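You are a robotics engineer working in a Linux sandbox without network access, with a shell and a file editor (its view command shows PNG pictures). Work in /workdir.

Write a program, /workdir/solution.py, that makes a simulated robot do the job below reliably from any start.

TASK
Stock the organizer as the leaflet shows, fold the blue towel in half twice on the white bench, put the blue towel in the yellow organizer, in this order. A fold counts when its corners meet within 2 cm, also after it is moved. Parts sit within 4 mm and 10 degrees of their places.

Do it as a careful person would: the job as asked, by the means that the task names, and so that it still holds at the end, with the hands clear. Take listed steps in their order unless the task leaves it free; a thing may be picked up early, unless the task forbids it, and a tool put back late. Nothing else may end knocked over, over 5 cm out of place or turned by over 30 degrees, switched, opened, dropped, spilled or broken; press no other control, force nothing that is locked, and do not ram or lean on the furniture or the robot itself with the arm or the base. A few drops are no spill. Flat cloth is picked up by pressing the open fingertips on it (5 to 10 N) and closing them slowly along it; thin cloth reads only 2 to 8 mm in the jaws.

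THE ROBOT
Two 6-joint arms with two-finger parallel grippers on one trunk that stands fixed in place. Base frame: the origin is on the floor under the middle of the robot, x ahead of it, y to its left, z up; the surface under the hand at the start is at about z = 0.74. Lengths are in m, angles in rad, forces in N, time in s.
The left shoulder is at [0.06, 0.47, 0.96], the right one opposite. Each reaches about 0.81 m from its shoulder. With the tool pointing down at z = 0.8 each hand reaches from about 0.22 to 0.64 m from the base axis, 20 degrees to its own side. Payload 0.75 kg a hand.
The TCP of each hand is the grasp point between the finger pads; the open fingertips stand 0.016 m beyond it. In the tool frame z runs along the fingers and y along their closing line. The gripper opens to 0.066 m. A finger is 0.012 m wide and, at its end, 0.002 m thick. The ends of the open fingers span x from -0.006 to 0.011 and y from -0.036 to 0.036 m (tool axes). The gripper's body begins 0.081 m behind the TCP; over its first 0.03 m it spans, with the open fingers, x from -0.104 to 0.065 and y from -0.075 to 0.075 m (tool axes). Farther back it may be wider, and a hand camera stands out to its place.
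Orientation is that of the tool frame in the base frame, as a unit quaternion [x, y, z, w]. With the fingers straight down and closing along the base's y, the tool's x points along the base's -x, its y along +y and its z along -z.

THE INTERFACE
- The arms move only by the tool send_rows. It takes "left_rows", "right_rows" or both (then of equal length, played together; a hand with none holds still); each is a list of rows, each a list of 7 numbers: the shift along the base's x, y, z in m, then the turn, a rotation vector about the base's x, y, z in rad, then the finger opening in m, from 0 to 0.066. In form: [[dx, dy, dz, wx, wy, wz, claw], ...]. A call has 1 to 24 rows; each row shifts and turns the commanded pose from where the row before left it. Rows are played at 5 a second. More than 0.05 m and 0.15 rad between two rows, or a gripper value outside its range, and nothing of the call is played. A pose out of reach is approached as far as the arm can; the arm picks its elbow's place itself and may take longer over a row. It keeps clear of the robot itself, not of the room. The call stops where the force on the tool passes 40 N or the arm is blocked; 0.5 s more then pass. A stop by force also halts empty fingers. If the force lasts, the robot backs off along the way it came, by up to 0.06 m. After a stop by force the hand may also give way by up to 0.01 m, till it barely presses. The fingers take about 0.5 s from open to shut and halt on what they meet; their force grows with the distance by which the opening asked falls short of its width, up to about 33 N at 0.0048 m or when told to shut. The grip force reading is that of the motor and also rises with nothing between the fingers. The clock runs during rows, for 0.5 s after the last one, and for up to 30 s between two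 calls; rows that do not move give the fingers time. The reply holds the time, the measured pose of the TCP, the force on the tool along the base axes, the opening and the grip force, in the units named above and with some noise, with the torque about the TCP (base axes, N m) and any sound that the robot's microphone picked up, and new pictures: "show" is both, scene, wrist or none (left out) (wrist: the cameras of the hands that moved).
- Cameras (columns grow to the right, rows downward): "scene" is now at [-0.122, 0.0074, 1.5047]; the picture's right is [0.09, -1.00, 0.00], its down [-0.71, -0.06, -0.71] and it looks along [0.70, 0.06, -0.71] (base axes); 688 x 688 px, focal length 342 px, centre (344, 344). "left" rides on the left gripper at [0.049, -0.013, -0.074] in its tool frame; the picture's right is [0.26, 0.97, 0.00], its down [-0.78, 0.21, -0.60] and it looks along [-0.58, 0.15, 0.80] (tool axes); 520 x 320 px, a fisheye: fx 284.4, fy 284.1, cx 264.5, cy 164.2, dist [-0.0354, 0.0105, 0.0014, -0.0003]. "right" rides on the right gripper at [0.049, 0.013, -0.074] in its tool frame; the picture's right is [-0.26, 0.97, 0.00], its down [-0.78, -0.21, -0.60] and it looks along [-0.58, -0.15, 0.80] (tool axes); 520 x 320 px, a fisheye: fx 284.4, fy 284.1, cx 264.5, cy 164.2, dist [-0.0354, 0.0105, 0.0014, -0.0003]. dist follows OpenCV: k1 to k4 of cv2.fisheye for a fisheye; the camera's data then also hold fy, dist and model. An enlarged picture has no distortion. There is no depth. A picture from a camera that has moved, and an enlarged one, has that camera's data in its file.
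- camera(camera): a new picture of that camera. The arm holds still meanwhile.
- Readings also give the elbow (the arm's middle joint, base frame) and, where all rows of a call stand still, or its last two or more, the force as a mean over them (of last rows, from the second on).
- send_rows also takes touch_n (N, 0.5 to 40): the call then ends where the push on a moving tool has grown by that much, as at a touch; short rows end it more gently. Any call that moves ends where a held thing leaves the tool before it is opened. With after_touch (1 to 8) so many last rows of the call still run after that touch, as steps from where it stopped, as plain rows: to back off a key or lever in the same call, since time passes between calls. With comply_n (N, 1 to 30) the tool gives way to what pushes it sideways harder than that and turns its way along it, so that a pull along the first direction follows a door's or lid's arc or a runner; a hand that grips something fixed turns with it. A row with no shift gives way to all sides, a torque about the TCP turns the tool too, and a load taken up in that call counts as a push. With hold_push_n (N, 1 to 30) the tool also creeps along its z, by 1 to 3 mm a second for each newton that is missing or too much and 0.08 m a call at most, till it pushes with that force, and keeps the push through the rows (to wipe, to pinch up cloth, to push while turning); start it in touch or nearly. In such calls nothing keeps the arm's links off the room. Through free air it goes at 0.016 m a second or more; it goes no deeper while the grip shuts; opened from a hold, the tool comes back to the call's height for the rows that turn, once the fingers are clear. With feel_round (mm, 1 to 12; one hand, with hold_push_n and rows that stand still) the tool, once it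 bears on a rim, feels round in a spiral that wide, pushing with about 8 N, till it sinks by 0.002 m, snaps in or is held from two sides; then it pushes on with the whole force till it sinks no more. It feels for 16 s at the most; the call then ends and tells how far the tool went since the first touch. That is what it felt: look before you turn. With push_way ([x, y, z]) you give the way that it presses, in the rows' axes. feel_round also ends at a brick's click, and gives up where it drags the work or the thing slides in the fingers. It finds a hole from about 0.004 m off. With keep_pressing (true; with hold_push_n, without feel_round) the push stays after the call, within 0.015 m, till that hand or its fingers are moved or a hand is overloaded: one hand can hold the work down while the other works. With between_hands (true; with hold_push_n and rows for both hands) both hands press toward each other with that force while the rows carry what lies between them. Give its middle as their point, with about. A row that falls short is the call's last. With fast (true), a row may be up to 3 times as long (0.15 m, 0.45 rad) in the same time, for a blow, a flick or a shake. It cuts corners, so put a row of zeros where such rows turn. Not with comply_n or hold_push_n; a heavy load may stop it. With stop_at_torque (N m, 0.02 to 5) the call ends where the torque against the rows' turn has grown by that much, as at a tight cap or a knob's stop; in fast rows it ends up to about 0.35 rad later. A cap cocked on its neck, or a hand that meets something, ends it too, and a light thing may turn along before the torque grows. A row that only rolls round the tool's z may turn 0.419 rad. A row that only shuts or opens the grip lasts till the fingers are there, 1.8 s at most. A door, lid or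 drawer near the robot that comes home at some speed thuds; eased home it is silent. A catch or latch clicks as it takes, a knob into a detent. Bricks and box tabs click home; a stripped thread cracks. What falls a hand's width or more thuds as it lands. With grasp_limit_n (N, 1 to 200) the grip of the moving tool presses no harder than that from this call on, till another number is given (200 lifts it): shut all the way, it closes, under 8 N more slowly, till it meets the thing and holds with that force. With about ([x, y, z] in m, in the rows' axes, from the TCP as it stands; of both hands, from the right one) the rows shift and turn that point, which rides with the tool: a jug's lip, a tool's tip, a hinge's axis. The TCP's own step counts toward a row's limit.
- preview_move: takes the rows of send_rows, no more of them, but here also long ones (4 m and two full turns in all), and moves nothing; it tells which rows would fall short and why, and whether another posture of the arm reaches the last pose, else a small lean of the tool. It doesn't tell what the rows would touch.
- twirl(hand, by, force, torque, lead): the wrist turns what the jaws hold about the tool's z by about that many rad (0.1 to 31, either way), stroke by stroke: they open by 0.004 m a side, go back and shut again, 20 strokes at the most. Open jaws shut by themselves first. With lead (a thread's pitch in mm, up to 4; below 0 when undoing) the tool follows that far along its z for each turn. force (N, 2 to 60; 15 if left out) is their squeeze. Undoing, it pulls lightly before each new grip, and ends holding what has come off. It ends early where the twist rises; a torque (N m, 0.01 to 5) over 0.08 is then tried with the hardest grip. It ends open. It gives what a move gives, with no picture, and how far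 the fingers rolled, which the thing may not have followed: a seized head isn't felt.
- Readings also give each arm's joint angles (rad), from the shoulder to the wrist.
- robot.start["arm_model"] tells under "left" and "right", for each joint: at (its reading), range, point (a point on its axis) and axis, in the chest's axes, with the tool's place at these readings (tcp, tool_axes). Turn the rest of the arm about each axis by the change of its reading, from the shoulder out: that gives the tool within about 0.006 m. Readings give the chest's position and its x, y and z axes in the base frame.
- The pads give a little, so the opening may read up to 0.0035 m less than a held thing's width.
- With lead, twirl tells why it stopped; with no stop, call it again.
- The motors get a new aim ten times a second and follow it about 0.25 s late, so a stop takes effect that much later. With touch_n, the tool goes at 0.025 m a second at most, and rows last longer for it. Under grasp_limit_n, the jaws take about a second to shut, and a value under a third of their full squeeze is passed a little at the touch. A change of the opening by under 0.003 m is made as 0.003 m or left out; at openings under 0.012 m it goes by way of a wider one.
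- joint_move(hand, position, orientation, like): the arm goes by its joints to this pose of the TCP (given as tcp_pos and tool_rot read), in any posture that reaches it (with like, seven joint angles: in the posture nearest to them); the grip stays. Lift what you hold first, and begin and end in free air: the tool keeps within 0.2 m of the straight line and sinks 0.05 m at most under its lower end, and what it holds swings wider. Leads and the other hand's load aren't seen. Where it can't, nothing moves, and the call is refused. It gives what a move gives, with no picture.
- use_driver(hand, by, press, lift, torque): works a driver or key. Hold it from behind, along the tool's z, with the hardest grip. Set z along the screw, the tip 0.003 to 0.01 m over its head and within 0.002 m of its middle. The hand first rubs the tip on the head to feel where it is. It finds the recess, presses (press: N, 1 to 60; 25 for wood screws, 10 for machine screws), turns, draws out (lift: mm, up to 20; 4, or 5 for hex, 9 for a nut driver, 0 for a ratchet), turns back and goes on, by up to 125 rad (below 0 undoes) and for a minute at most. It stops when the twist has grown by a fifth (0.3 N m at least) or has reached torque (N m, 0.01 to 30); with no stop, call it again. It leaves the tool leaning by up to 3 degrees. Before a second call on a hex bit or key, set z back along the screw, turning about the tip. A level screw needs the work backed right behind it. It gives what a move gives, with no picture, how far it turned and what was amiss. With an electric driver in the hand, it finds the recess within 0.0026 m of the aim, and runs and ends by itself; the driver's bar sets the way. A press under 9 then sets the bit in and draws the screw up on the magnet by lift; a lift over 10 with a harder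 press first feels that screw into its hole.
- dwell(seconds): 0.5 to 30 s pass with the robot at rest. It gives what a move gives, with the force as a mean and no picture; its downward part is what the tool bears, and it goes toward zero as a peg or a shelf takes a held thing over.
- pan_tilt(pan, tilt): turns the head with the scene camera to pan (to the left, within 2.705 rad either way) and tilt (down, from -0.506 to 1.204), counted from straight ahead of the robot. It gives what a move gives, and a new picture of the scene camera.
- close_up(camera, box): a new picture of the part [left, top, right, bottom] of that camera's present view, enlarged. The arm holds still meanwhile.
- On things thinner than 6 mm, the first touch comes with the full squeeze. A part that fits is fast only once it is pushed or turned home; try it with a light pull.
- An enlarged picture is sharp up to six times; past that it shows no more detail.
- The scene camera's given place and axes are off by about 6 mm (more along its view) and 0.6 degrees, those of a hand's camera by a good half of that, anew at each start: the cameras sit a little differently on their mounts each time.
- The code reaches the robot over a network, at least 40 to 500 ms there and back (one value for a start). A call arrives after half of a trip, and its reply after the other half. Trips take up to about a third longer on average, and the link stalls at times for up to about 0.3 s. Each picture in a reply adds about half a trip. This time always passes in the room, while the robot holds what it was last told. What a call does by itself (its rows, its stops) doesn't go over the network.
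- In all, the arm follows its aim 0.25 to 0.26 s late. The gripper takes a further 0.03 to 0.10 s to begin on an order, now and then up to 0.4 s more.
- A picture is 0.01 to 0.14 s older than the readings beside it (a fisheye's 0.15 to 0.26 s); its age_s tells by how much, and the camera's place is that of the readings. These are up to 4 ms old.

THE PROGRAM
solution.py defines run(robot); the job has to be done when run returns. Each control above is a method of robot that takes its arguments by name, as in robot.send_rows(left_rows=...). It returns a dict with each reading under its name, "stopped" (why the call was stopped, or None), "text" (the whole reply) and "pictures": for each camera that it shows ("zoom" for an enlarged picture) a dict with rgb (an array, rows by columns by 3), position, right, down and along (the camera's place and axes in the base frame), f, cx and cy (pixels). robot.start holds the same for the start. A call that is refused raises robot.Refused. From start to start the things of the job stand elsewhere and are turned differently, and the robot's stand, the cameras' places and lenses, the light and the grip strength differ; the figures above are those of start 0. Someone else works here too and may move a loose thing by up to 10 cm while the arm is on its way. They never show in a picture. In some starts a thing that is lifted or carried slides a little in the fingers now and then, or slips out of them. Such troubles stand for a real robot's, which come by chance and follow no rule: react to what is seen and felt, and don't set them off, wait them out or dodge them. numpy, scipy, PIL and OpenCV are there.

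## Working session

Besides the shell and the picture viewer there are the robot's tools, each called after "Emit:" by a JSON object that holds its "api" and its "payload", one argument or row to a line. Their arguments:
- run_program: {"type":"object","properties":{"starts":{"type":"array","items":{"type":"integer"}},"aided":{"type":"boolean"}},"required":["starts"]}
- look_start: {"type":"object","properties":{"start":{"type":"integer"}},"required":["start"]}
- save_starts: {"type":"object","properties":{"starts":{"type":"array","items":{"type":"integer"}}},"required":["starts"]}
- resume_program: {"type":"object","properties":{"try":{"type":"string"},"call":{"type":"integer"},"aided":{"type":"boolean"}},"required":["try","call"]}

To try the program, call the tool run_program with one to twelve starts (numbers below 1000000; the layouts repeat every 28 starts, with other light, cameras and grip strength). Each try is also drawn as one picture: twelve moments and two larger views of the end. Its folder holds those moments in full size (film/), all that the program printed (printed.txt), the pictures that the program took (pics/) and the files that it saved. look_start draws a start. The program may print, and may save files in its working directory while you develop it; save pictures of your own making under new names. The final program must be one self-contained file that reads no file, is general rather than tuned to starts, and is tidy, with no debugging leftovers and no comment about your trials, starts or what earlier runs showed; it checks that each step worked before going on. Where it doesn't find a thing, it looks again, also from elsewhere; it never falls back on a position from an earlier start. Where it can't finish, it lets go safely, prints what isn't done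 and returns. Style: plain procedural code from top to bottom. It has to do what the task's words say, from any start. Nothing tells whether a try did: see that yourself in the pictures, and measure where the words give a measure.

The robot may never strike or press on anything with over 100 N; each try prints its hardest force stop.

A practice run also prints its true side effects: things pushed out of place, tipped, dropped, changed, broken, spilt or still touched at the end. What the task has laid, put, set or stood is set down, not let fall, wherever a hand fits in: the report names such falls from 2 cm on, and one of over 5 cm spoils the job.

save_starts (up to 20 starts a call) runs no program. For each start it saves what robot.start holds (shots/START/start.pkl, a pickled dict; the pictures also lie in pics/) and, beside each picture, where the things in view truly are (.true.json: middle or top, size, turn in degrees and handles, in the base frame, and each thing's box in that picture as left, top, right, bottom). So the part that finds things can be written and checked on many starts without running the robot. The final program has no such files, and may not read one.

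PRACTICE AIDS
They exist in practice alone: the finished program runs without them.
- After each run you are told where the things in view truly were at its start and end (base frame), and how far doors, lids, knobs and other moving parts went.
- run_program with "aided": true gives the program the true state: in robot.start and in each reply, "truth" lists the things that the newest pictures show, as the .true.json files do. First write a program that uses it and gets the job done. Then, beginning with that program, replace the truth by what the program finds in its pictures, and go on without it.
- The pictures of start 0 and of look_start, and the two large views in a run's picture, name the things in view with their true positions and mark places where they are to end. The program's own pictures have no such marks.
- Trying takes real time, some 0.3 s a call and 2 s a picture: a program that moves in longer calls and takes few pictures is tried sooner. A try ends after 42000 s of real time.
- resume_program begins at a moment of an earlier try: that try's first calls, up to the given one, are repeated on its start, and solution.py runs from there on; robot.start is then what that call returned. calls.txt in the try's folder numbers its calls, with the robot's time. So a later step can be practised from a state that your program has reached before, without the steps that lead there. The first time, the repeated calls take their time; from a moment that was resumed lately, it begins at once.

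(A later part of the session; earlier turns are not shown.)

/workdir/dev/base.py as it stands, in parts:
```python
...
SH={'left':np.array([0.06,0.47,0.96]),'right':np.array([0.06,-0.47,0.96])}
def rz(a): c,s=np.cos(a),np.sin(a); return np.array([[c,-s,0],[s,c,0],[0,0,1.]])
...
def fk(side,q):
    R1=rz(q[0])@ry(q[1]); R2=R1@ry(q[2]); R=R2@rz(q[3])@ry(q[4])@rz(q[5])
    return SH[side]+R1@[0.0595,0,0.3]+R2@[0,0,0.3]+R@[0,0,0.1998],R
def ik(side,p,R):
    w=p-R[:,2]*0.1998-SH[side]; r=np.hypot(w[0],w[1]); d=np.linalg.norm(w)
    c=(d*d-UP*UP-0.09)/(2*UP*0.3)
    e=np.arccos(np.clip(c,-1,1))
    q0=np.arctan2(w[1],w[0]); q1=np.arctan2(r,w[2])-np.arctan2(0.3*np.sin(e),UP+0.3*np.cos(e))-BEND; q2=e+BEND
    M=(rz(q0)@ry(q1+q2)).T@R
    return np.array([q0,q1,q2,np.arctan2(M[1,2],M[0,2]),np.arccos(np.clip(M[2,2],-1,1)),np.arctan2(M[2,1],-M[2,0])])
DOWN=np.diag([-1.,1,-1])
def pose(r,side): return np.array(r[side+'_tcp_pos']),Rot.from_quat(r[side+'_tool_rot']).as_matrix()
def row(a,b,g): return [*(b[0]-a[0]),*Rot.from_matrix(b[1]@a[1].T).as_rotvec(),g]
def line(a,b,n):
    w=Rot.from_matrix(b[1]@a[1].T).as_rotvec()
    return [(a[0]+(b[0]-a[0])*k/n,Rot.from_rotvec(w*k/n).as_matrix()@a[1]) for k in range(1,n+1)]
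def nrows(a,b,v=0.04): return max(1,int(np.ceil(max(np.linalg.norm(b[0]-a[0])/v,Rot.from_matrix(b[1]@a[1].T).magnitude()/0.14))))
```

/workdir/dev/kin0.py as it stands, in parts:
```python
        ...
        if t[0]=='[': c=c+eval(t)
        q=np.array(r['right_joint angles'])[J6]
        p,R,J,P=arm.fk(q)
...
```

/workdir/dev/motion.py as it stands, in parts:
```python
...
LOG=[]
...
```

Emit:
{"api": "run_program", "payload": {
  "starts": [2,5,9,24],
  "aided": true
}}

```text
start 2: the program ran to its end; ended at 57 s after 39 calls; force stops 0; side effects: none; picture: runs/008_start2/film.png
truly, at the start (base frame, m): yellow organizer middle [0.496, -0.048, 0.755], turned -92.0 degrees; brass pipe nipple middle [0.428, -0.571, 0.759], turned -101.0 degrees; brass pipe nipple middle [0.574, -0.489, 0.765], turned -70.0 degrees; brass pipe nipple middle [0.501, -0.33, 0.772], turned 42.0 degrees; brass pipe nipple middle [0.412, -0.303, 0.778], turned -93.0 degrees; brass pipe nipple middle [0.498, -0.497, 0.784], turned -75.0 degrees; brass pipe nipple middle [0.469, -0.414, 0.791], turned -71.0 degrees; black pipe nipple middle [0.575, -0.31, 0.759], turned -9.0 degrees; black pipe nipple middle [0.295, -0.163, 0.765], turned -162.0 degrees; black pipe nipple middle [0.402, -0.382, 0.772], turned 151.0 degrees; black pipe nipple middle [0.494, -0.55, 0.778], turned 115.0 degrees; black pipe nipple middle [0.408, -0.444, 0.784], turned 148.0 degrees; black pipe nipple middle [0.682, -0.489, 0.791], turned -122.0 degrees; blue towel middle [0.528, 0.185, 0.757], its own corners [[0.49, 0.174, 0.741], [0.49, 0.097, 0.776], [0.531, 0.08, 0.779], [0.66, 0.287, 0.741]], 37% lying open; white bench top [0.595, 0.015, 0.74], turned -90.0 degrees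; yellow organizer top [0.551, -0.05, 0.744], turned -92.0 degrees
truly, at the end (base frame, m): yellow organizer middle [0.496, -0.048, 0.755], turned -92.0 degrees; brass pipe nipple middle [0.428, -0.571, 0.759], turned -101.0 degrees; brass pipe nipple middle [0.574, -0.489, 0.765], turned -70.0 degrees; brass pipe nipple middle [0.501, -0.33, 0.772], turned 42.0 degrees; brass pipe nipple middle [0.412, -0.303, 0.778], turned -93.0 degrees; brass pipe nipple middle [0.498, -0.497, 0.784], turned -75.0 degrees; brass pipe nipple middle [0.469, -0.414, 0.791], turned -71.0 degrees; black pipe nipple middle [0.575, -0.31, 0.759], turned -9.0 degrees; black pipe nipple middle [0.295, -0.163, 0.765], turned -162.0 degrees; black pipe nipple middle [0.402, -0.382, 0.772], turned 151.0 degrees; black pipe nipple middle [0.494, -0.55, 0.778], turned 115.0 degrees; black pipe nipple middle [0.408, -0.444, 0.784], turned 148.0 degrees; black pipe nipple middle [0.682, -0.489, 0.791], turned -122.0 degrees; blue towel middle [0.528, 0.185, 0.757], its own corners [[0.49, 0.174, 0.741], [0.49, 0.097, 0.776], [0.531, 0.08, 0.779], [0.66, 0.287, 0.741]], 37% lying open; white bench top [0.595, 0.015, 0.74], turned -90.0 degrees; yellow organizer top [0.551, -0.05, 0.744], turned -92.0 degrees

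start 5: the program ran to its end; ended at 49 s after 39 calls; force stops 0; side effects: none; picture: runs/008_start5/film.png
truly, at the start (base frame, m): yellow organizer middle [0.485, 0.12, 0.755], turned -87.0 degrees; brass pipe nipple middle [0.593, -0.073, 0.759], turned 70.0 degrees; brass pipe nipple middle [0.359, -0.244, 0.765], turned 86.0 degrees; brass pipe nipple middle [0.37, -0.148, 0.772], turned -150.0 degrees; brass pipe nipple middle [0.32, -0.045, 0.778], turned 89.0 degrees; brass pipe nipple middle [0.415, -0.241, 0.784], turned -114.0 degrees; brass pipe nipple middle [0.539, -0.17, 0.791], turned -79.0 degrees; black pipe nipple middle [0.427, -0.128, 0.759], turned 21.0 degrees; black pipe nipple middle [0.339, -0.385, 0.765], turned 126.0 degrees; black pipe nipple middle [0.516, -0.239, 0.772], turned 152.0 degrees; black pipe nipple middle [0.311, -0.286, 0.778], turned 128.0 degrees; black pipe nipple middle [0.385, -0.325, 0.784], turned -179.0 degrees; black pipe nipple middle [0.324, -0.094, 0.791], turned 130.0 degrees; blue towel middle [0.5, 0.449, 0.759], its own corners [[0.463, 0.455, 0.741], [0.405, 0.389, 0.772], [0.457, 0.411, 0.767], [0.614, 0.537, 0.741]], 29% lying open; white bench top [0.595, 0.215, 0.74], turned -90.0 degrees; yellow organizer top [0.54, 0.123, 0.744], turned -87.0 degrees
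truly, at the end (base frame, m): yellow organizer middle [0.485, 0.12, 0.755], turned -87.0 degrees; brass pipe nipple middle [0.593, -0.073, 0.759], turned 70.0 degrees; brass pipe nipple middle [0.359, -0.244, 0.765], turned 86.0 degrees; brass pipe nipple middle [0.37, -0.148, 0.772], turned -150.0 degrees; brass pipe nipple middle [0.32, -0.045, 0.778], turned 89.0 degrees; brass pipe nipple middle [0.415, -0.241, 0.784], turned -114.0 degrees; brass pipe nipple middle [0.539, -0.17, 0.791], turned -79.0 degrees; black pipe nipple middle [0.427, -0.128, 0.759], turned 21.0 degrees; black pipe nipple middle [0.339, -0.385, 0.765], turned 126.0 degrees; black pipe nipple middle [0.516, -0.239, 0.772], turned 152.0 degrees; black pipe nipple middle [0.311, -0.286, 0.778], turned 128.0 degrees; black pipe nipple middle [0.385, -0.325, 0.784], turned -179.0 degrees; black pipe nipple middle [0.324, -0.094, 0.791], turned 130.0 degrees; blue towel middle [0.5, 0.449, 0.759], its own corners [[0.463, 0.455, 0.741], [0.405, 0.389, 0.772], [0.457, 0.411, 0.767], [0.614, 0.537, 0.741]], 29% lying open; white bench top [0.595, 0.215, 0.74], turned -90.0 degrees; yellow organizer top [0.54, 0.123, 0.744], turned -87.0 degrees

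start 9: the program ran to its end; ended at 62 s after 39 calls; force stops 0; side effects: none; picture: runs/008_start9/film.png
truly, at the start (base frame, m): yellow organizer middle [0.57, 0.001, 0.755], turned -18.0 degrees; brass pipe nipple middle [0.788, -0.383, 0.759], turned -65.0 degrees; brass pipe nipple middle [0.569, -0.362, 0.765], turned 12.0 degrees; brass pipe nipple middle [0.57, -0.409, 0.772], turned -169.0 degrees; brass pipe nipple middle [0.44, -0.252, 0.778], turned 138.0 degrees; brass pipe nipple middle [0.658, -0.392, 0.784], turned -126.0 degrees; brass pipe nipple middle [0.497, -0.302, 0.791], turned -124.0 degrees; black pipe nipple middle [0.505, -0.496, 0.759], turned -163.0 degrees; black pipe nipple middle [0.493, -0.236, 0.765], turned 21.0 degrees; black pipe nipple middle [0.426, -0.348, 0.772], turned -81.0 degrees; black pipe nipple middle [0.725, -0.25, 0.778], turned 43.0 degrees; black pipe nipple middle [0.658, -0.45, 0.784], turned 101.0 degrees; black pipe nipple middle [0.617, -0.306, 0.791], turned -48.0 degrees; blue towel middle [0.629, 0.343, 0.758], its own corners [[0.595, 0.339, 0.741], [0.569, 0.258, 0.757], [0.699, 0.232, 0.741], [0.683, 0.446, 0.741]], 30% lying open; white bench top [0.695, 0.115, 0.74], turned -90.0 degrees; yellow organizer top [0.588, 0.053, 0.744], turned -18.0 degrees
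truly, at the end (base frame, m): yellow organizer middle [0.57, 0.001, 0.755], turned -18.0 degrees; brass pipe nipple middle [0.788, -0.383, 0.759], turned -65.0 degrees; brass pipe nipple middle [0.569, -0.362, 0.765], turned 12.0 degrees; brass pipe nipple middle [0.57, -0.409, 0.772], turned -169.0 degrees; brass pipe nipple middle [0.44, -0.252, 0.778], turned 138.0 degrees; brass pipe nipple middle [0.658, -0.392, 0.784], turned -126.0 degrees; brass pipe nipple middle [0.497, -0.302, 0.791], turned -124.0 degrees; black pipe nipple middle [0.505, -0.496, 0.759], turned -163.0 degrees; black pipe nipple middle [0.493, -0.236, 0.765], turned 21.0 degrees; black pipe nipple middle [0.426, -0.348, 0.772], turned -81.0 degrees; black pipe nipple middle [0.725, -0.25, 0.778], turned 43.0 degrees; black pipe nipple middle [0.658, -0.45, 0.784], turned 101.0 degrees; black pipe nipple middle [0.617, -0.306, 0.791], turned -48.0 degrees; blue towel middle [0.629, 0.343, 0.758], its own corners [[0.595, 0.339, 0.741], [0.569, 0.258, 0.757], [0.699, 0.232, 0.741], [0.683, 0.446, 0.741]], 30% lying open; white bench top [0.695, 0.115, 0.74], turned -90.0 degrees; yellow organizer top [0.588, 0.053, 0.744], turned -18.0 degrees

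start 24: the program ran to its end; ended at 61 s after 39 calls; force stops 0; side effects: none; picture: runs/008_start24/film.png
truly, at the start (base frame, m): yellow organizer middle [0.429, -0.008, 0.755], turned -86.0 degrees; brass pipe nipple middle [0.32, -0.368, 0.759], turned -78.0 degrees; brass pipe nipple middle [0.329, -0.413, 0.765], turned 70.0 degrees; brass pipe nipple middle [0.268, -0.325, 0.772], turned -122.0 degrees; brass pipe nipple middle [0.41, -0.272, 0.778], turned -138.0 degrees; brass pipe nipple middle [0.51, -0.363, 0.784], turned -56.0 degrees; brass pipe nipple middle [0.334, -0.273, 0.791], turned -104.0 degrees; black pipe nipple middle [0.356, -0.465, 0.759], turned -126.0 degrees; black pipe nipple middle [0.385, -0.405, 0.765], turned 13.0 degrees; black pipe nipple middle [0.411, -0.21, 0.772], turned 101.0 degrees; black pipe nipple middle [0.572, -0.377, 0.778], turned -107.0 degrees; black pipe nipple middle [0.294, -0.224, 0.784], turned -126.0 degrees; black pipe nipple middle [0.586, -0.214, 0.791], turned -108.0 degrees; blue towel middle [0.409, 0.237, 0.755], its own corners [[0.368, 0.234, 0.741], [0.315, 0.178, 0.764], [0.418, 0.12, 0.742], [0.54, 0.298, 0.741]], 35% lying open; white bench top [0.545, 0.065, 0.74], turned -90.0 degrees; yellow organizer top [0.484, -0.004, 0.744], turned -86.0 degrees
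truly, at the end (base frame, m): yellow organizer middle [0.429, -0.008, 0.755], turned -86.0 degrees; brass pipe nipple middle [0.32, -0.368, 0.759], turned -78.0 degrees; brass pipe nipple middle [0.329, -0.413, 0.765], turned 70.0 degrees; brass pipe nipple middle [0.268, -0.325, 0.772], turned -122.0 degrees; brass pipe nipple middle [0.41, -0.272, 0.778], turned -138.0 degrees; brass pipe nipple middle [0.51, -0.363, 0.784], turned -56.0 degrees; brass pipe nipple middle [0.334, -0.273, 0.791], turned -104.0 degrees; black pipe nipple middle [0.356, -0.465, 0.759], turned -126.0 degrees; black pipe nipple middle [0.385, -0.405, 0.765], turned 13.0 degrees; black pipe nipple middle [0.411, -0.21, 0.772], turned 101.0 degrees; black pipe nipple middle [0.572, -0.377, 0.778], turned -107.0 degrees; black pipe nipple middle [0.294, -0.224, 0.784], turned -126.0 degrees; black pipe nipple middle [0.586, -0.214, 0.791], turned -108.0 degrees; blue towel middle [0.409, 0.237, 0.755], its own corners [[0.368, 0.234, 0.741], [0.315, 0.178, 0.764], [0.418, 0.12, 0.742], [0.54, 0.298, 0.741]], 35% lying open; white bench top [0.545, 0.065, 0.74], turned -90.0 degrees; yellow organizer top [0.484, -0.004, 0.744], turned -86.0 degrees
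```

```bash
cd /workdir
python3 - <<'E'
import pickle,numpy as np,cv2
L=pickle.load(open('runs/008_start5/log.pkl','rb'))
Z=[r['pictures']['zoom']['rgb'][:,:,::-1] for t,c,r in L if t=='sidepic']
F=[cv2.resize(r['pictures']['zoom']['rgb'][:,:,::-1],(344,344)) for t,c,r in L if t[:4]=='fing']
W=[cv2.resize(r['pictures'][h]['rgb'][:,:,::-1],(344,212)) for h in ('left','right') for t,c,r in L if t=='cal']
cv2.imwrite('view/a.png',np.vstack([np.hstack(Z),np.hstack(F),np.hstack(W[0:8:2]),np.hstack(W[11:19:2])]))
E
```

```text
(no output)
```

View /workdir/view/a.png

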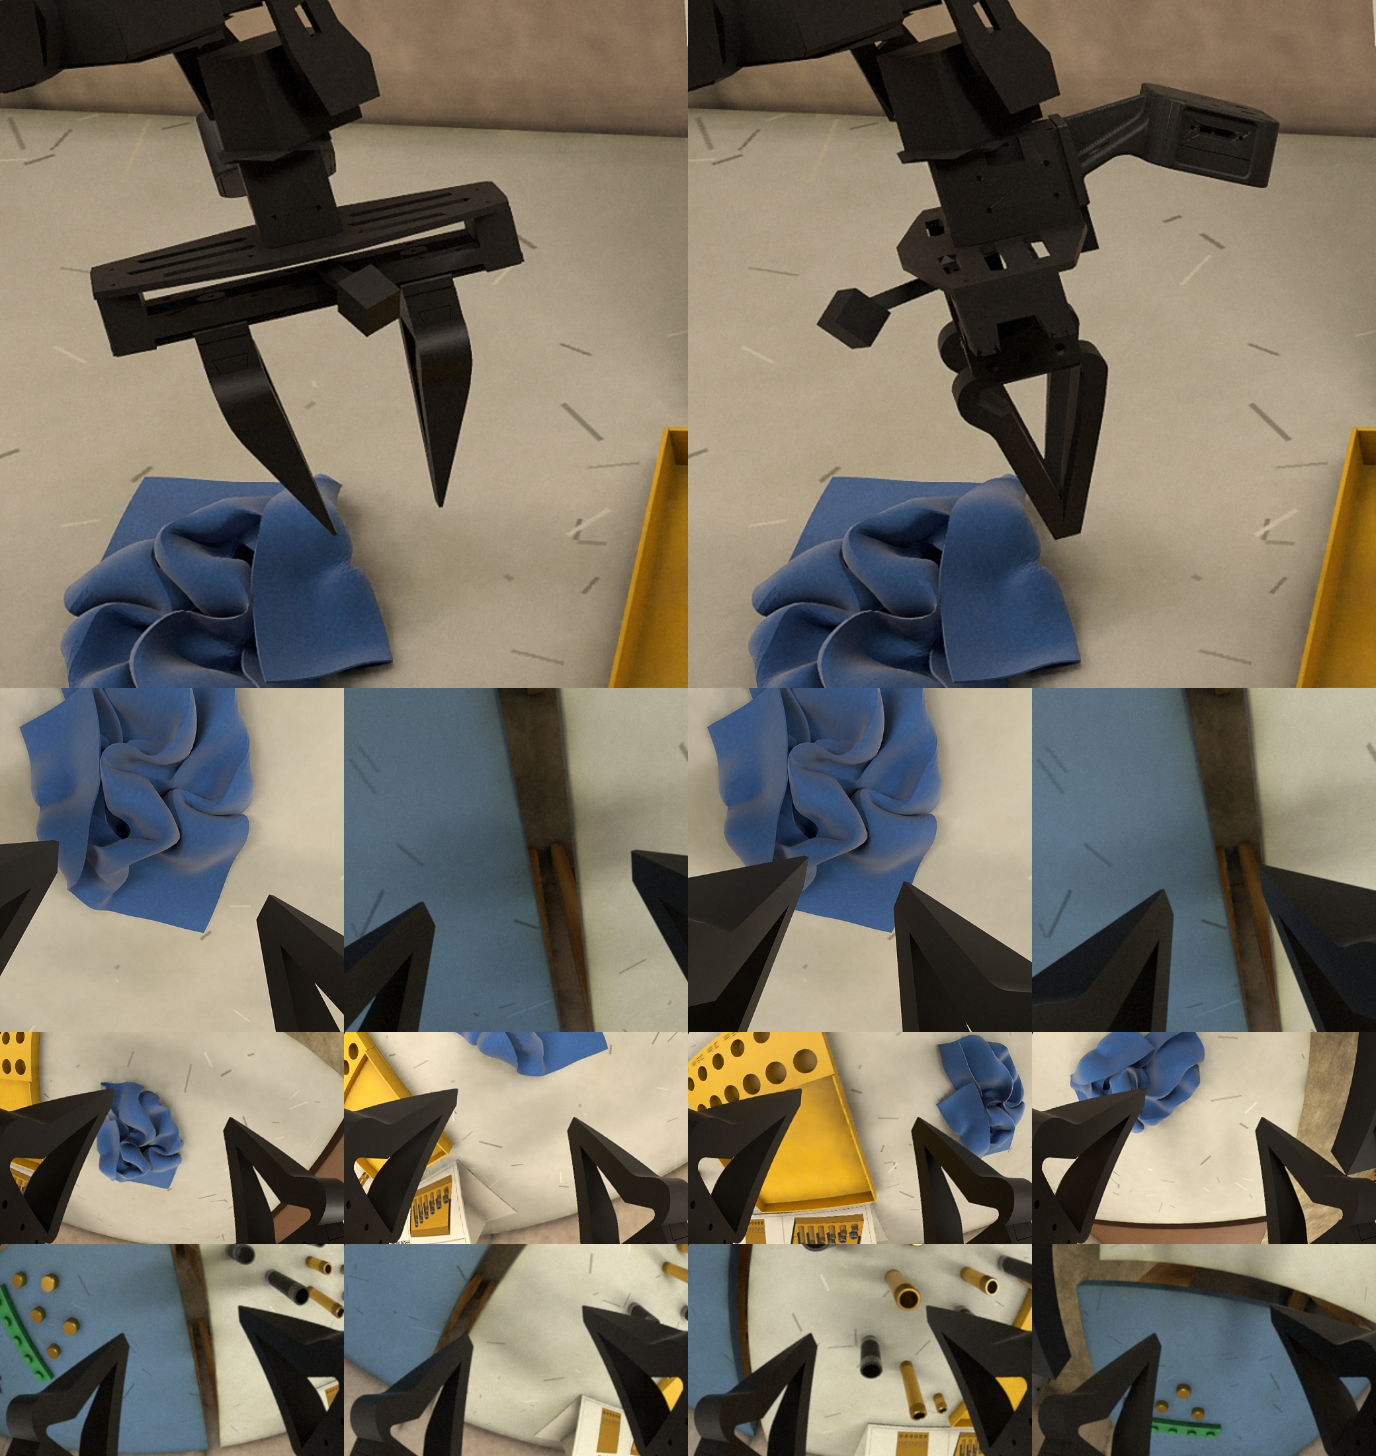

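```bash
cd /workdir
cat > dev/cal0.py <<'E'
exec(open('dev/base.py').read())
import cv2
from scipy.optimize import least_squares
from scipy.spatial import cKDTree
np.set_printoptions(precision=1,suppress=True,linewidth=200)
BENCH=0.74
def camR(P): return np.c_[P['right'],P['down'],P['along']]
def rays(P,uv):
    x=(uv[...,0]-P['cx'])/P['f']; y=(uv[...,1]-P['cy'])/P.get('fy',P['f'])
    if 'dist' in P:
        td=np.hypot(x,y); t=td.copy(); k=P['dist']
        for _ in range(6): t=td/(1+k[0]*t**2+k[1]*t**4+k[2]*t**6+k[3]*t**8)
        s=np.sin(t)/np.maximum(td,1e-9); return np.stack([x*s,y*s,np.cos(t)],-1)
    d=np.stack([x,y,np.ones_like(x)],-1); return d/np.linalg.norm(d,axis=-1,keepdims=True)
def proj(P,X,pos,R):
    c=(X-pos)@R
    if 'dist' in P:
        r=np.hypot(c[...,0],c[...,1]); t=np.arctan2(r,c[...,2]); k=P['dist']
        s=t*(1+k[0]*t**2+k[1]*t**4+k[2]*t**6+k[3]*t**8)/np.maximum(r,1e-9)
    else: s=1/np.maximum(c[...,2],1e-6)
    return np.stack([P['cx']+P['f']*c[...,0]*s,P['cy']+P.get('fy',P['f'])*c[...,1]*s],-1)
def hit(pos,d,z=BENCH): return pos+d*((z-pos[2])/np.minimum(d[...,2],-0.05))[...,None]
def marks(P,rng,dbg=None):
    pos,R=P['position'],camR(P)
    c=hit(pos,rays(P,np.array([P['rgb'].shape[1]/2,P['rgb'].shape[0]/2]))@R.T) if 'dist' not in P else pos+np.r_[R[:2,2]*0.15,0]
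    g=np.arange(-rng,rng,0.001); X=np.stack(np.broadcast_arrays(c[0]+g[:,None],c[1]+g[None],BENCH),-1)
    uv=proj(P,X,pos,R).astype(np.float32)
    im=cv2.remap(P['rgb'],uv[...,0],uv[...,1],cv2.INTER_LINEAR)
    f=cv2.GaussianBlur(im.astype(np.float32),(0,0),0.8)+1; v=f.mean(2)
    ok=(f.max(2)-f.min(2)<0.33*f.max(2))&(f[...,2]<1.12*f[...,0])
    ok&=v>0.42*np.percentile(v[ok&(v>20)],85)
    ok&=(pos[2]-BENCH)>0.5*np.linalg.norm(X-pos,axis=2)
    ok=cv2.erode(ok.astype(np.uint8),np.ones((7,7)))
    bg=cv2.medianBlur(np.clip(v,0,255).astype(np.uint8),17).astype(np.float32)+1
    d=np.log((v+0.5)/bg)
    out=[]
    for sg,th in ((-1,0.055),(1,0.045)):
        n,lab,st,_=cv2.connectedComponentsWithStats((sg*d>th).astype(np.uint8))
        for i in range(1,n):
            if not 10<=st[i,4]<250: continue
            x0,y0,w,h=st[i,:4]; ii,jj=np.nonzero(lab[y0:y0+h,x0:x0+w]==i); ii+=y0; jj+=x0
            if not ok[ii,jj].all(): continue
            wt=sg*d[ii,jj]
            if wt.max()<1.5*th: continue
            p=X[ii,jj]; m=wt@p/wt.sum(); C=np.cov(p[:,:2].T,aweights=wt); e,V=np.linalg.eigh(C)
            if e[0]>0.0016**2: continue
            ray=(m-pos)@R; out.append((*ray/np.linalg.norm(ray),sg,np.arctan2(V[1,1],V[0,1]),np.sqrt(12*e[1])))
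            if dbg is not None: cv2.circle(im,(int(jj.mean()),int(ii.mean())),8,(255,0,0) if sg<0 else (0,0,255),1)
    if dbg is not None: dbg.append(im[::-1,::-1,::-1])
    return np.array(out).reshape(-1,6)
if __name__=='__main__':
    data={}
    for s in (2,5,9,24):
        L=pickle.load(open(f'runs/008_start{s}/log.pkl','rb')); dbg=[]
        S=[r['pictures']['zoom'] for t,c,r in L if t=='map']
        M=np.vstack([marks(P,0.36,dbg) for P in S])
        W={h:[(r['pictures'][h],pose(r,h),marks(r['pictures'][h],0.36,dbg),c[h]) for t,c,r in L if t=='cal'] for h in SH}
        print(s,len(M),{h:[len(w[2]) for w in W[h]] for h in W})
        data[s]=(S[0],M,W,L[0][2]['truth'])
        if s==5: cv2.imwrite('view/a.png',np.vstack([np.hstack([dbg[0],dbg[2]]),np.hstack([dbg[4],dbg[18]])]))
    pickle.dump(data,open('dev/cal0.pkl','wb'))
E
python3 dev/cal0.py
```

```text
2 97 {'left': [18, 11, 14, 16, 12, 8, 15, 16, 15, 11, 9], 'right': [12, 10, 17, 14, 22, 10, 5, 12, 14, 16, 10]}
5 113 {'left': [18, 18, 41, 19, 29, 13, 16, 11, 32, 33, 17], 'right': [0, 12, 19, 12, 15, 13, 1, 23, 23, 13, 9]}
9 124 {'left': [21, 20, 17, 19, 22, 11, 15, 18, 29, 26, 25], 'right': [6, 7, 25, 12, 12, 9, 8, 17, 14, 17, 7]}
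24 140 {'left': [19, 26, 20, 15, 15, 6, 13, 20, 17, 16, 23], 'right': [13, 22, 29, 17, 29, 10, 8, 12, 26, 19, 19]}
```

View /workdir/view/a.png

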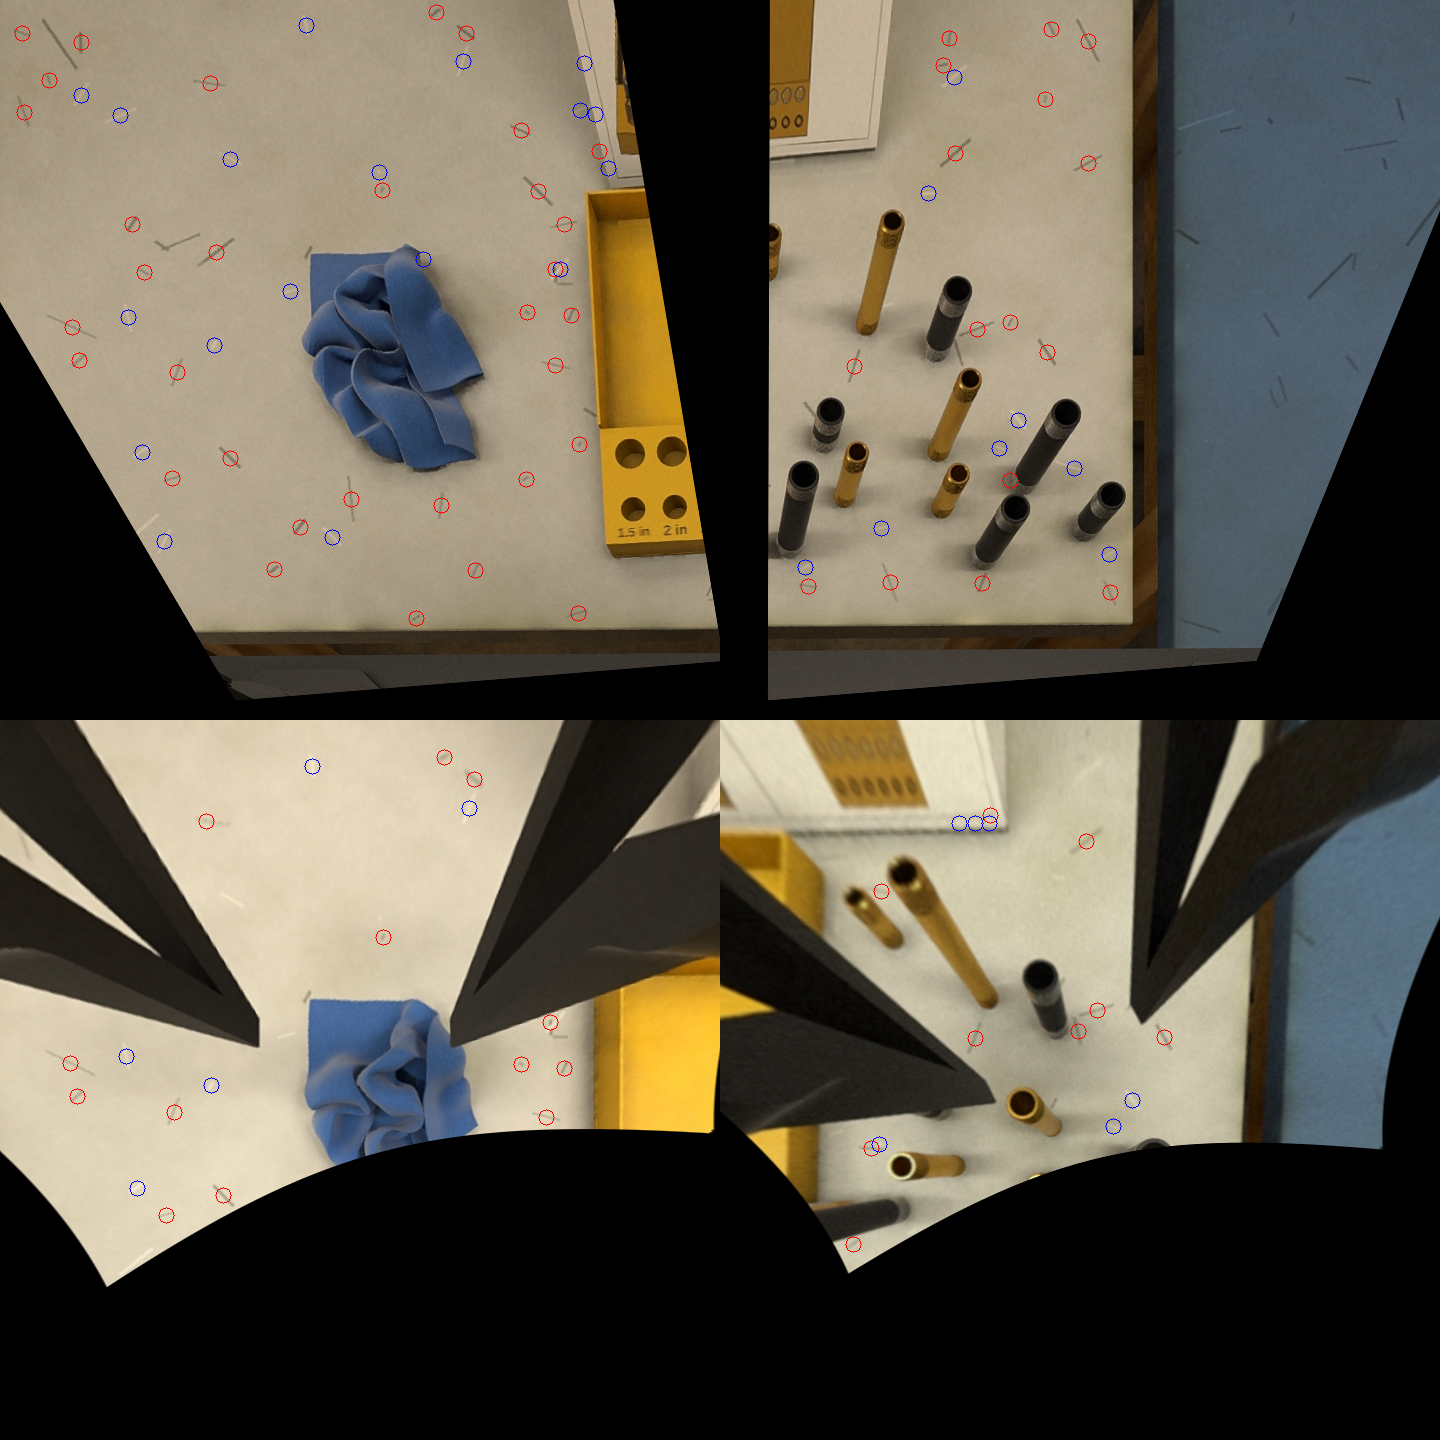

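```bash
cd /workdir; cat > dev/cal1.py <<'E'
exec(open('dev/cal0.py').read().split("if __name__")[0])
data=pickle.load(open('dev/cal0.pkl','rb'))
def rv(w): return Rot.from_rotvec(w).as_matrix()
def grav(q):
    a,b,c=np.sin(q[1]+BEND),np.sin(q[1]+q[2]),np.sin(q[1]+q[2]+q[4])
    return np.array([0,(a+0.7*b+0.15*c)/1.5,b+0.2*c,0,c,0])
def handcam(h,P,ps,x,lag,mode):
    q=ik(h,*ps); qq=q+x[:6]
    if mode>=1: qq=qq+x[12:18]*(grav(q)-[0,0.8,1,0,0,0])
    if mode>=2: qq=qq+x[18:24]*lag
    p,R=fk(h,qq); M=R@ps[1].T
    return p+M@(P['position']-ps[0])+R@x[6:9], R@rv(x[9:12])@ps[1].T@camR(P)
for s,(S,M,W,truth) in data.items():
    def scene(x): return hit(S['position']+x[:3],M[:,:3]@(rv(x[3:6])@camR(S)).T)[:,:2]
    def feat(p,m): return np.c_[p,m[:,3]*0.05,0.012*np.cos(2*m[:,4])*np.minimum(m[:,5]/0.015,1),0.012*np.sin(2*m[:,4])*np.minimum(m[:,5]/0.015,1)]
    tree=cKDTree(feat(scene(np.zeros(6)),M))
    X={}; t0=time.time()
    for h in SH:
        g=np.radians(np.arange(-6,6.1,1.5)); G=np.stack(np.meshgrid(g,g,g),-1).reshape(-1,3); RG=Rot.from_rotvec(G).as_matrix(); sc=0
        for P,ps,m,c in W[h]:
            if not len(m): continue
            A=rz(ik(h,*ps)[0]); D=A@RG@A.T
            pos=ps[0]+D@(P['position']-ps[0]); d=np.einsum('gij,nj->gni',D@camR(P),m[:,:3])
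            p=pos[:,None]+d*((BENCH-pos[:,2:3])/d[...,2])[...,None]
            dist=tree.query(feat(p.reshape(-1,3)[:,:2],np.tile(m,(len(G),1))))[0].reshape(len(G),-1)
            sc=sc+np.exp(-0.5*(dist/0.008)**2).sum(1)
        k=np.argmax(sc); P,ps=W[h][1][:2]; A=rz(ik(h,*ps)[0])
        X[h]=np.r_[ik(h,ps[0],A@RG[k]@A.T@ps[1])-ik(h,*ps),np.zeros(18)]
    for mode in (0,1,2):
        if mode==0: x=np.r_[np.zeros(6),X['left'],X['right']]
        sig=np.r_[[0.006]*3,[0.008]*3,np.tile([0.05]*6+[0.003]*3+[0.005]*3+[0.03]*6+[0.01]*6,2)]
        views=[(h,i,P,ps,m,np.clip((ik(h,*c)-ik(h,*ps))/[0.004,0.01,0.01,0.01,0.01,0.005],-1,1)) for i,h in enumerate(SH) for P,ps,m,c in W[h] if len(m)]
        def pts(x):
            o=[]
            for h,i,P,ps,m,lag in views:
                pos,R=handcam(h,P,ps,x[6+24*i:30+24*i],lag,mode); o.append(hit(pos,m[:,:3]@R.T)[:,:2])
            return np.vstack(o)
        mm=np.vstack([v[4] for v in views]); vid=np.concatenate([[k]*len(v[4]) for k,v in enumerate(views)])
        for gate in ((0.02,0.014,0.01,0.007,0.006) if mode==0 else (0.007,0.006)):
            d,j=cKDTree(feat(scene(x[:6]),M)).query(feat(pts(x),mm)); ok=d<gate
            x=least_squares(lambda x:np.r_[((pts(x)-scene(x[:6])[j])[ok]/0.0015).ravel(),x/sig],x,loss='soft_l1',x_scale=sig,max_nfev=6).x
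        e=(pts(x)-scene(x[:6])[j])*1e3
        print(s,'mode',mode,'inl',ok.sum(),len(ok),'med',np.median(np.linalg.norm(e[ok],axis=1)).round(2),'per view mean',np.round([np.linalg.norm(np.median(e[ok&(vid==k)],0)) for k in range(len(views))],1))
        if mode==2:
          print('  scene',x[:6]*1e3,time.time()-t0)
          for i in (0,1): y=np.round(x[6+24*i:30+24*i]*1e3).astype(int); print('  d',y[:6],'mount',y[6:12],'sag',y[12:18],'bl',y[18:])
E
python3 dev/cal1.py 2>&1 | grep -v -i "warn\|return _m\|ret = "
```

```text
2 mode 0 inl 152 287 med 0.54 per view mean [0.1 0.2 0.1 0.3 0.2 0.4 0.2 0.4 0.5 0.5 0.6 0.2 0.4 0.5 0.2 0.3 0.1 0.4 0.1 0.8 0.3 0.7]
2 mode 1 inl 153 287 med 0.51 per view mean [0.1 0.2 0.2 0.3 0.1 0.4 0.3 0.3 0.2 0.6 0.7 0.4 0.2 0.5 0.2 0.2 0.2 0.2 0.1 0.7 0.4 0.5]
2 mode 2 inl 153 287 med 0.49 per view mean [0.2 0.1 0.2 0.1 0.2 0.4 0.4 0.2 0.1 0.6 0.6 0.6 0.6 0.3 0.2 0.  0.2 0.3 0.1 0.4 0.3 0.7]
  scene [-11.1  -3.6  -5.6   1.    1.    5.3] 4.9319682121276855
  d [ 13   0   3 -46  28  13] mount [ 1  0 -2 -1 -2  0] sag [ 0 -4 11  0 -3  0] bl [1 0 0 1 0 3]
  d [-19  -7   7  56  28 -39] mount [ 0 -2  0  2 -6  0] sag [ 0 11  0  0  1  0] bl [ 0  0  0 -1  0  1]
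5 mode 0 inl 200 387 med 0.37 per view mean [0.1 0.1 0.1 0.1 0.1 0.1 0.  0.3 0.4 0.4 0.1 0.1 0.1 0.3 0.3 0.3 1.  0.3 0.2 0.1 0.2]
5 mode 1 inl 200 387 med 0.36 per view mean [0.  0.2 0.1 0.1 0.1 0.2 0.1 0.3 0.3 0.3 0.1 0.  0.1 0.3 0.2 0.2 0.8 0.3 0.2 0.2 0.1]
5 mode 2 inl 200 387 med 0.35 per view mean [0.1 0.2 0.1 0.1 0.1 0.  0.1 0.2 0.3 0.3 0.  0.2 0.1 0.2 0.3 0.2 0.1 0.3 0.1 0.1 0. ]
  scene [-1.1 -6.2 -2.1  1.1 10.3  2. ] 5.545555114746094
  d [  6   1  -1   2  30 -29] mount [ 1  3 -1  3 -4 -1] sag [ 0 -1 12  0 -2  0] bl [0 0 0 0 0 0]
  d [ 14   3  -6 -19   0 -42] mount [ 3 -3 -1 -3  0  0] sag [0 0 3 0 2 0] bl [ 1  0  0  1 -1  1]
9 mode 0 inl 223 357 med 0.58 per view mean [0.6 0.3 0.4 0.2 0.4 0.3 0.1 0.3 0.2 0.3 0.6 0.4 0.4 0.3 0.3 0.6 0.2 0.9 0.5 0.1 0.5 0.3]
9 mode 1 inl 223 357 med 0.5 per view mean [0.4 0.1 0.3 0.2 0.1 0.1 0.2 0.5 0.2 0.2 0.6 0.6 0.3 0.2 0.1 0.4 0.3 0.1 0.4 0.  0.3 0.1]
9 mode 2 inl 224 357 med 0.51 per view mean [0.3 0.  0.3 0.2 0.2 0.2 0.2 0.5 0.2 0.1 0.5 0.6 0.3 0.2 0.3 0.3 0.2 0.3 0.4 0.1 0.2 0.2]
  scene [-4.6  5.2  5.4 -7.3 -5.2  7.9] 4.756261348724365
  d [-3 -5 10 21  0 21] mount [-1  0  0 -4 -5  0] sag [ 0  4 -7  0 -3  0] bl [ 0  0  0  1  1 -1]
  d [-25  -6  10  89 -14  68] mount [ 2  1  1  0 -1  0] sag [ 0 11 -7  0 -3  0] bl [ 0  0  0 -1  0 -1]
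24 mode 0 inl 219 394 med 0.5 per view mean [0.2 0.2 0.  0.3 0.2 0.3 0.2 0.5 0.1 0.5 0.3 0.2 0.1 0.2 0.4 0.3 0.1 0.5 0.1 0.2 0.1 0. ]
24 mode 1 inl 219 394 med 0.49 per view mean [0.1 0.2 0.1 0.2 0.  0.6 0.  0.6 0.2 0.5 0.3 0.2 0.1 0.1 0.3 0.3 0.2 0.4 0.1 0.2 0.1 0. ]
24 mode 2 inl 219 394 med 0.5 per view mean [0.2 0.2 0.2 0.2 0.1 0.6 0.2 0.4 0.2 0.5 0.3 0.3 0.2 0.2 0.1 0.3 0.1 0.2 0.  0.3 0.1 0.1]
  scene [  1.5  -2.6   0.1  -2.3 -11.   -1.3] 5.030614137649536
  d [  0  -7   8 -24 -39 -39] mount [2 1 0 3 0 0] sag [0 5 0 0 3 0] bl [0 0 0 0 0 0]
  d [-28  -3   2  58  -2  35] mount [-4  0  0 -1 -2  0] sag [0 1 2 0 0 0] bl [0 0 0 0 1 1]
```

```bash
cd /workdir
cat dev/base.py dev/motion.py - > solution.py <<'E'
def run(robot):
    s=robot.start
    cmd={h:pose(s,h) for h in SH}
    def send(tag,paths,g=0.066,**kw):
        a={}
        for h,P in paths.items():
            a[h+'_rows']=[row(x,y,g) for x,y in zip([cmd[h]]+P[:-1],P)]; cmd[h]=P[-1]
        r=robot.send_rows(**a,**kw); r.pop('truth',None); LOG.append((tag,dict(cmd),r)); return r
    def go(tag,T,**kw):
        n=max(nrows(cmd[h],T[h]) for h in T)
        return send(tag,{h:line(cmd[h],T[h],n) for h in T},**kw)
    rng=np.random.default_rng(1)
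    for rl,rr in ((0.4,0.55),):
        T={'left':(np.array([0.06+rl,0.47,0.86]),DOWN),'right':(np.array([0.06+rr,-0.47,0.90]),DOWN)}
        go('post',T)
        q={h:ik(h,*T[h]) for h in SH}
        amp=np.array([12,45,30,20,25,10])*1e-3
        per=np.array([14,22,18,16,20,12])
        for k in range(66):
            kk=k-(k//11)
            d=amp*(2/np.pi)*np.arcsin(np.sin(2*np.pi*kk/per))
            go('j',{h:fk(h,q[h]+d) for h in SH})
    for t,c,r in LOG: r.pop('text',None)
    pickle.dump(LOG,open('log.pkl','wb'))
E
```

```text
(no output)
```

Emit:
{"api": "run_program", "payload": {
  "starts": [5],
  "aided": true
}}

```text
start 5: the program ran to its end; ended at 55 s after 67 calls; force stops 0; side effects: none; picture: runs/009_start5/film.png
truly, at the start (base frame, m): yellow organizer middle [0.485, 0.12, 0.755], turned -87.0 degrees; brass pipe nipple middle [0.593, -0.073, 0.759], turned 70.0 degrees; brass pipe nipple middle [0.359, -0.244, 0.765], turned 86.0 degrees; brass pipe nipple middle [0.37, -0.148, 0.772], turned -150.0 degrees; brass pipe nipple middle [0.32, -0.045, 0.778], turned 89.0 degrees; brass pipe nipple middle [0.415, -0.241, 0.784], turned -114.0 degrees; brass pipe nipple middle [0.539, -0.17, 0.791], turned -79.0 degrees; black pipe nipple middle [0.427, -0.128, 0.759], turned 21.0 degrees; black pipe nipple middle [0.339, -0.385, 0.765], turned 126.0 degrees; black pipe nipple middle [0.516, -0.239, 0.772], turned 152.0 degrees; black pipe nipple middle [0.311, -0.286, 0.778], turned 128.0 degrees; black pipe nipple middle [0.385, -0.325, 0.784], turned -179.0 degrees; black pipe nipple middle [0.324, -0.094, 0.791], turned 130.0 degrees; blue towel middle [0.5, 0.449, 0.759], its own corners [[0.463,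 0.455, 0.741], [0.405, 0.389, 0.772], [0.457, 0.411, 0.767], [0.614, 0.537, 0.741]], 29% lying open; white bench top [0.595, 0.215, 0.74], turned -90.0 degrees; yellow organizer top [0.54, 0.123, 0.744], turned -87.0 degrees
truly, at the end (base frame, m): yellow organizer middle [0.485, 0.12, 0.755], turned -87.0 degrees; brass pipe nipple middle [0.593, -0.073, 0.759], turned 70.0 degrees; brass pipe nipple middle [0.359, -0.244, 0.765], turned 86.0 degrees; brass pipe nipple middle [0.37, -0.148, 0.772], turned -150.0 degrees; brass pipe nipple middle [0.32, -0.045, 0.778], turned 89.0 degrees; brass pipe nipple middle [0.415, -0.241, 0.784], turned -114.0 degrees; brass pipe nipple middle [0.539, -0.17, 0.791], turned -79.0 degrees; black pipe nipple middle [0.427, -0.128, 0.759], turned 21.0 degrees; black pipe nipple middle [0.339, -0.385, 0.765], turned 126.0 degrees; black pipe nipple middle [0.516, -0.239, 0.772], turned 152.0 degrees; black pipe nipple middle [0.311, -0.286, 0.778], turned 128.0 degrees; black pipe nipple middle [0.385, -0.325, 0.784], turned -179.0 degrees; black pipe nipple middle [0.324, -0.094, 0.791], turned 130.0 degrees; blue towel middle [0.5, 0.449, 0.759], its own corners [[0.463, 0.455, 0.741], [0.405, 0.389, 0.772], [0.457, 0.411, 0.767], [0.614, 0.537, 0.741]], 29% lying open; white bench top [0.595, 0.215, 0.74], turned -90.0 degrees; yellow organizer top [0.54, 0.123, 0.744], turned -87.0 degrees
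```

```bash
cd /workdir; cat > dev/an4.py <<'E'
exec(open('dev/base.py').read())
import cv2
L=pickle.load(open('runs/009_start5/log.pkl','rb'))
img=np.full((660,1500,3),255,np.uint8)
for i,h in enumerate(SH):
    qc=np.array([ik(h,*c[h]) for t,c,r in L]); q=np.array([r[h+'_joint angles'] for t,c,r in L])[:,[0,1,3,4,5,6]]
    if h=='left': q=q*[-1,1,1,-1,1,-1]
    for j in range(6):
        sc=110/np.abs(qc[:,j]-qc[0,j]).max()*0.9
        o=np.array([125+250*j,165+330*i]); P=np.c_[qc[:,j]-qc[0,j],-(q[:,j]-qc[0,j])]*sc+o
        cv2.line(img,tuple(o+[-110,110]),tuple(o+[110,-110]),(200,200,200))
        cv2.polylines(img,[P.astype(np.int32)],False,(255,0,0))
        for p in P: cv2.circle(img,tuple(p.astype(int)),2,(0,0,255),-1)
        cv2.putText(img,f'{h} j{j} +-{99/sc*1e3:.0f}',tuple(o+[-110,-140]),0,0.5,(0,0,0))
cv2.imwrite('view/a.png',img)
E
python3 dev/an4.py
```

```text
(no output)
```

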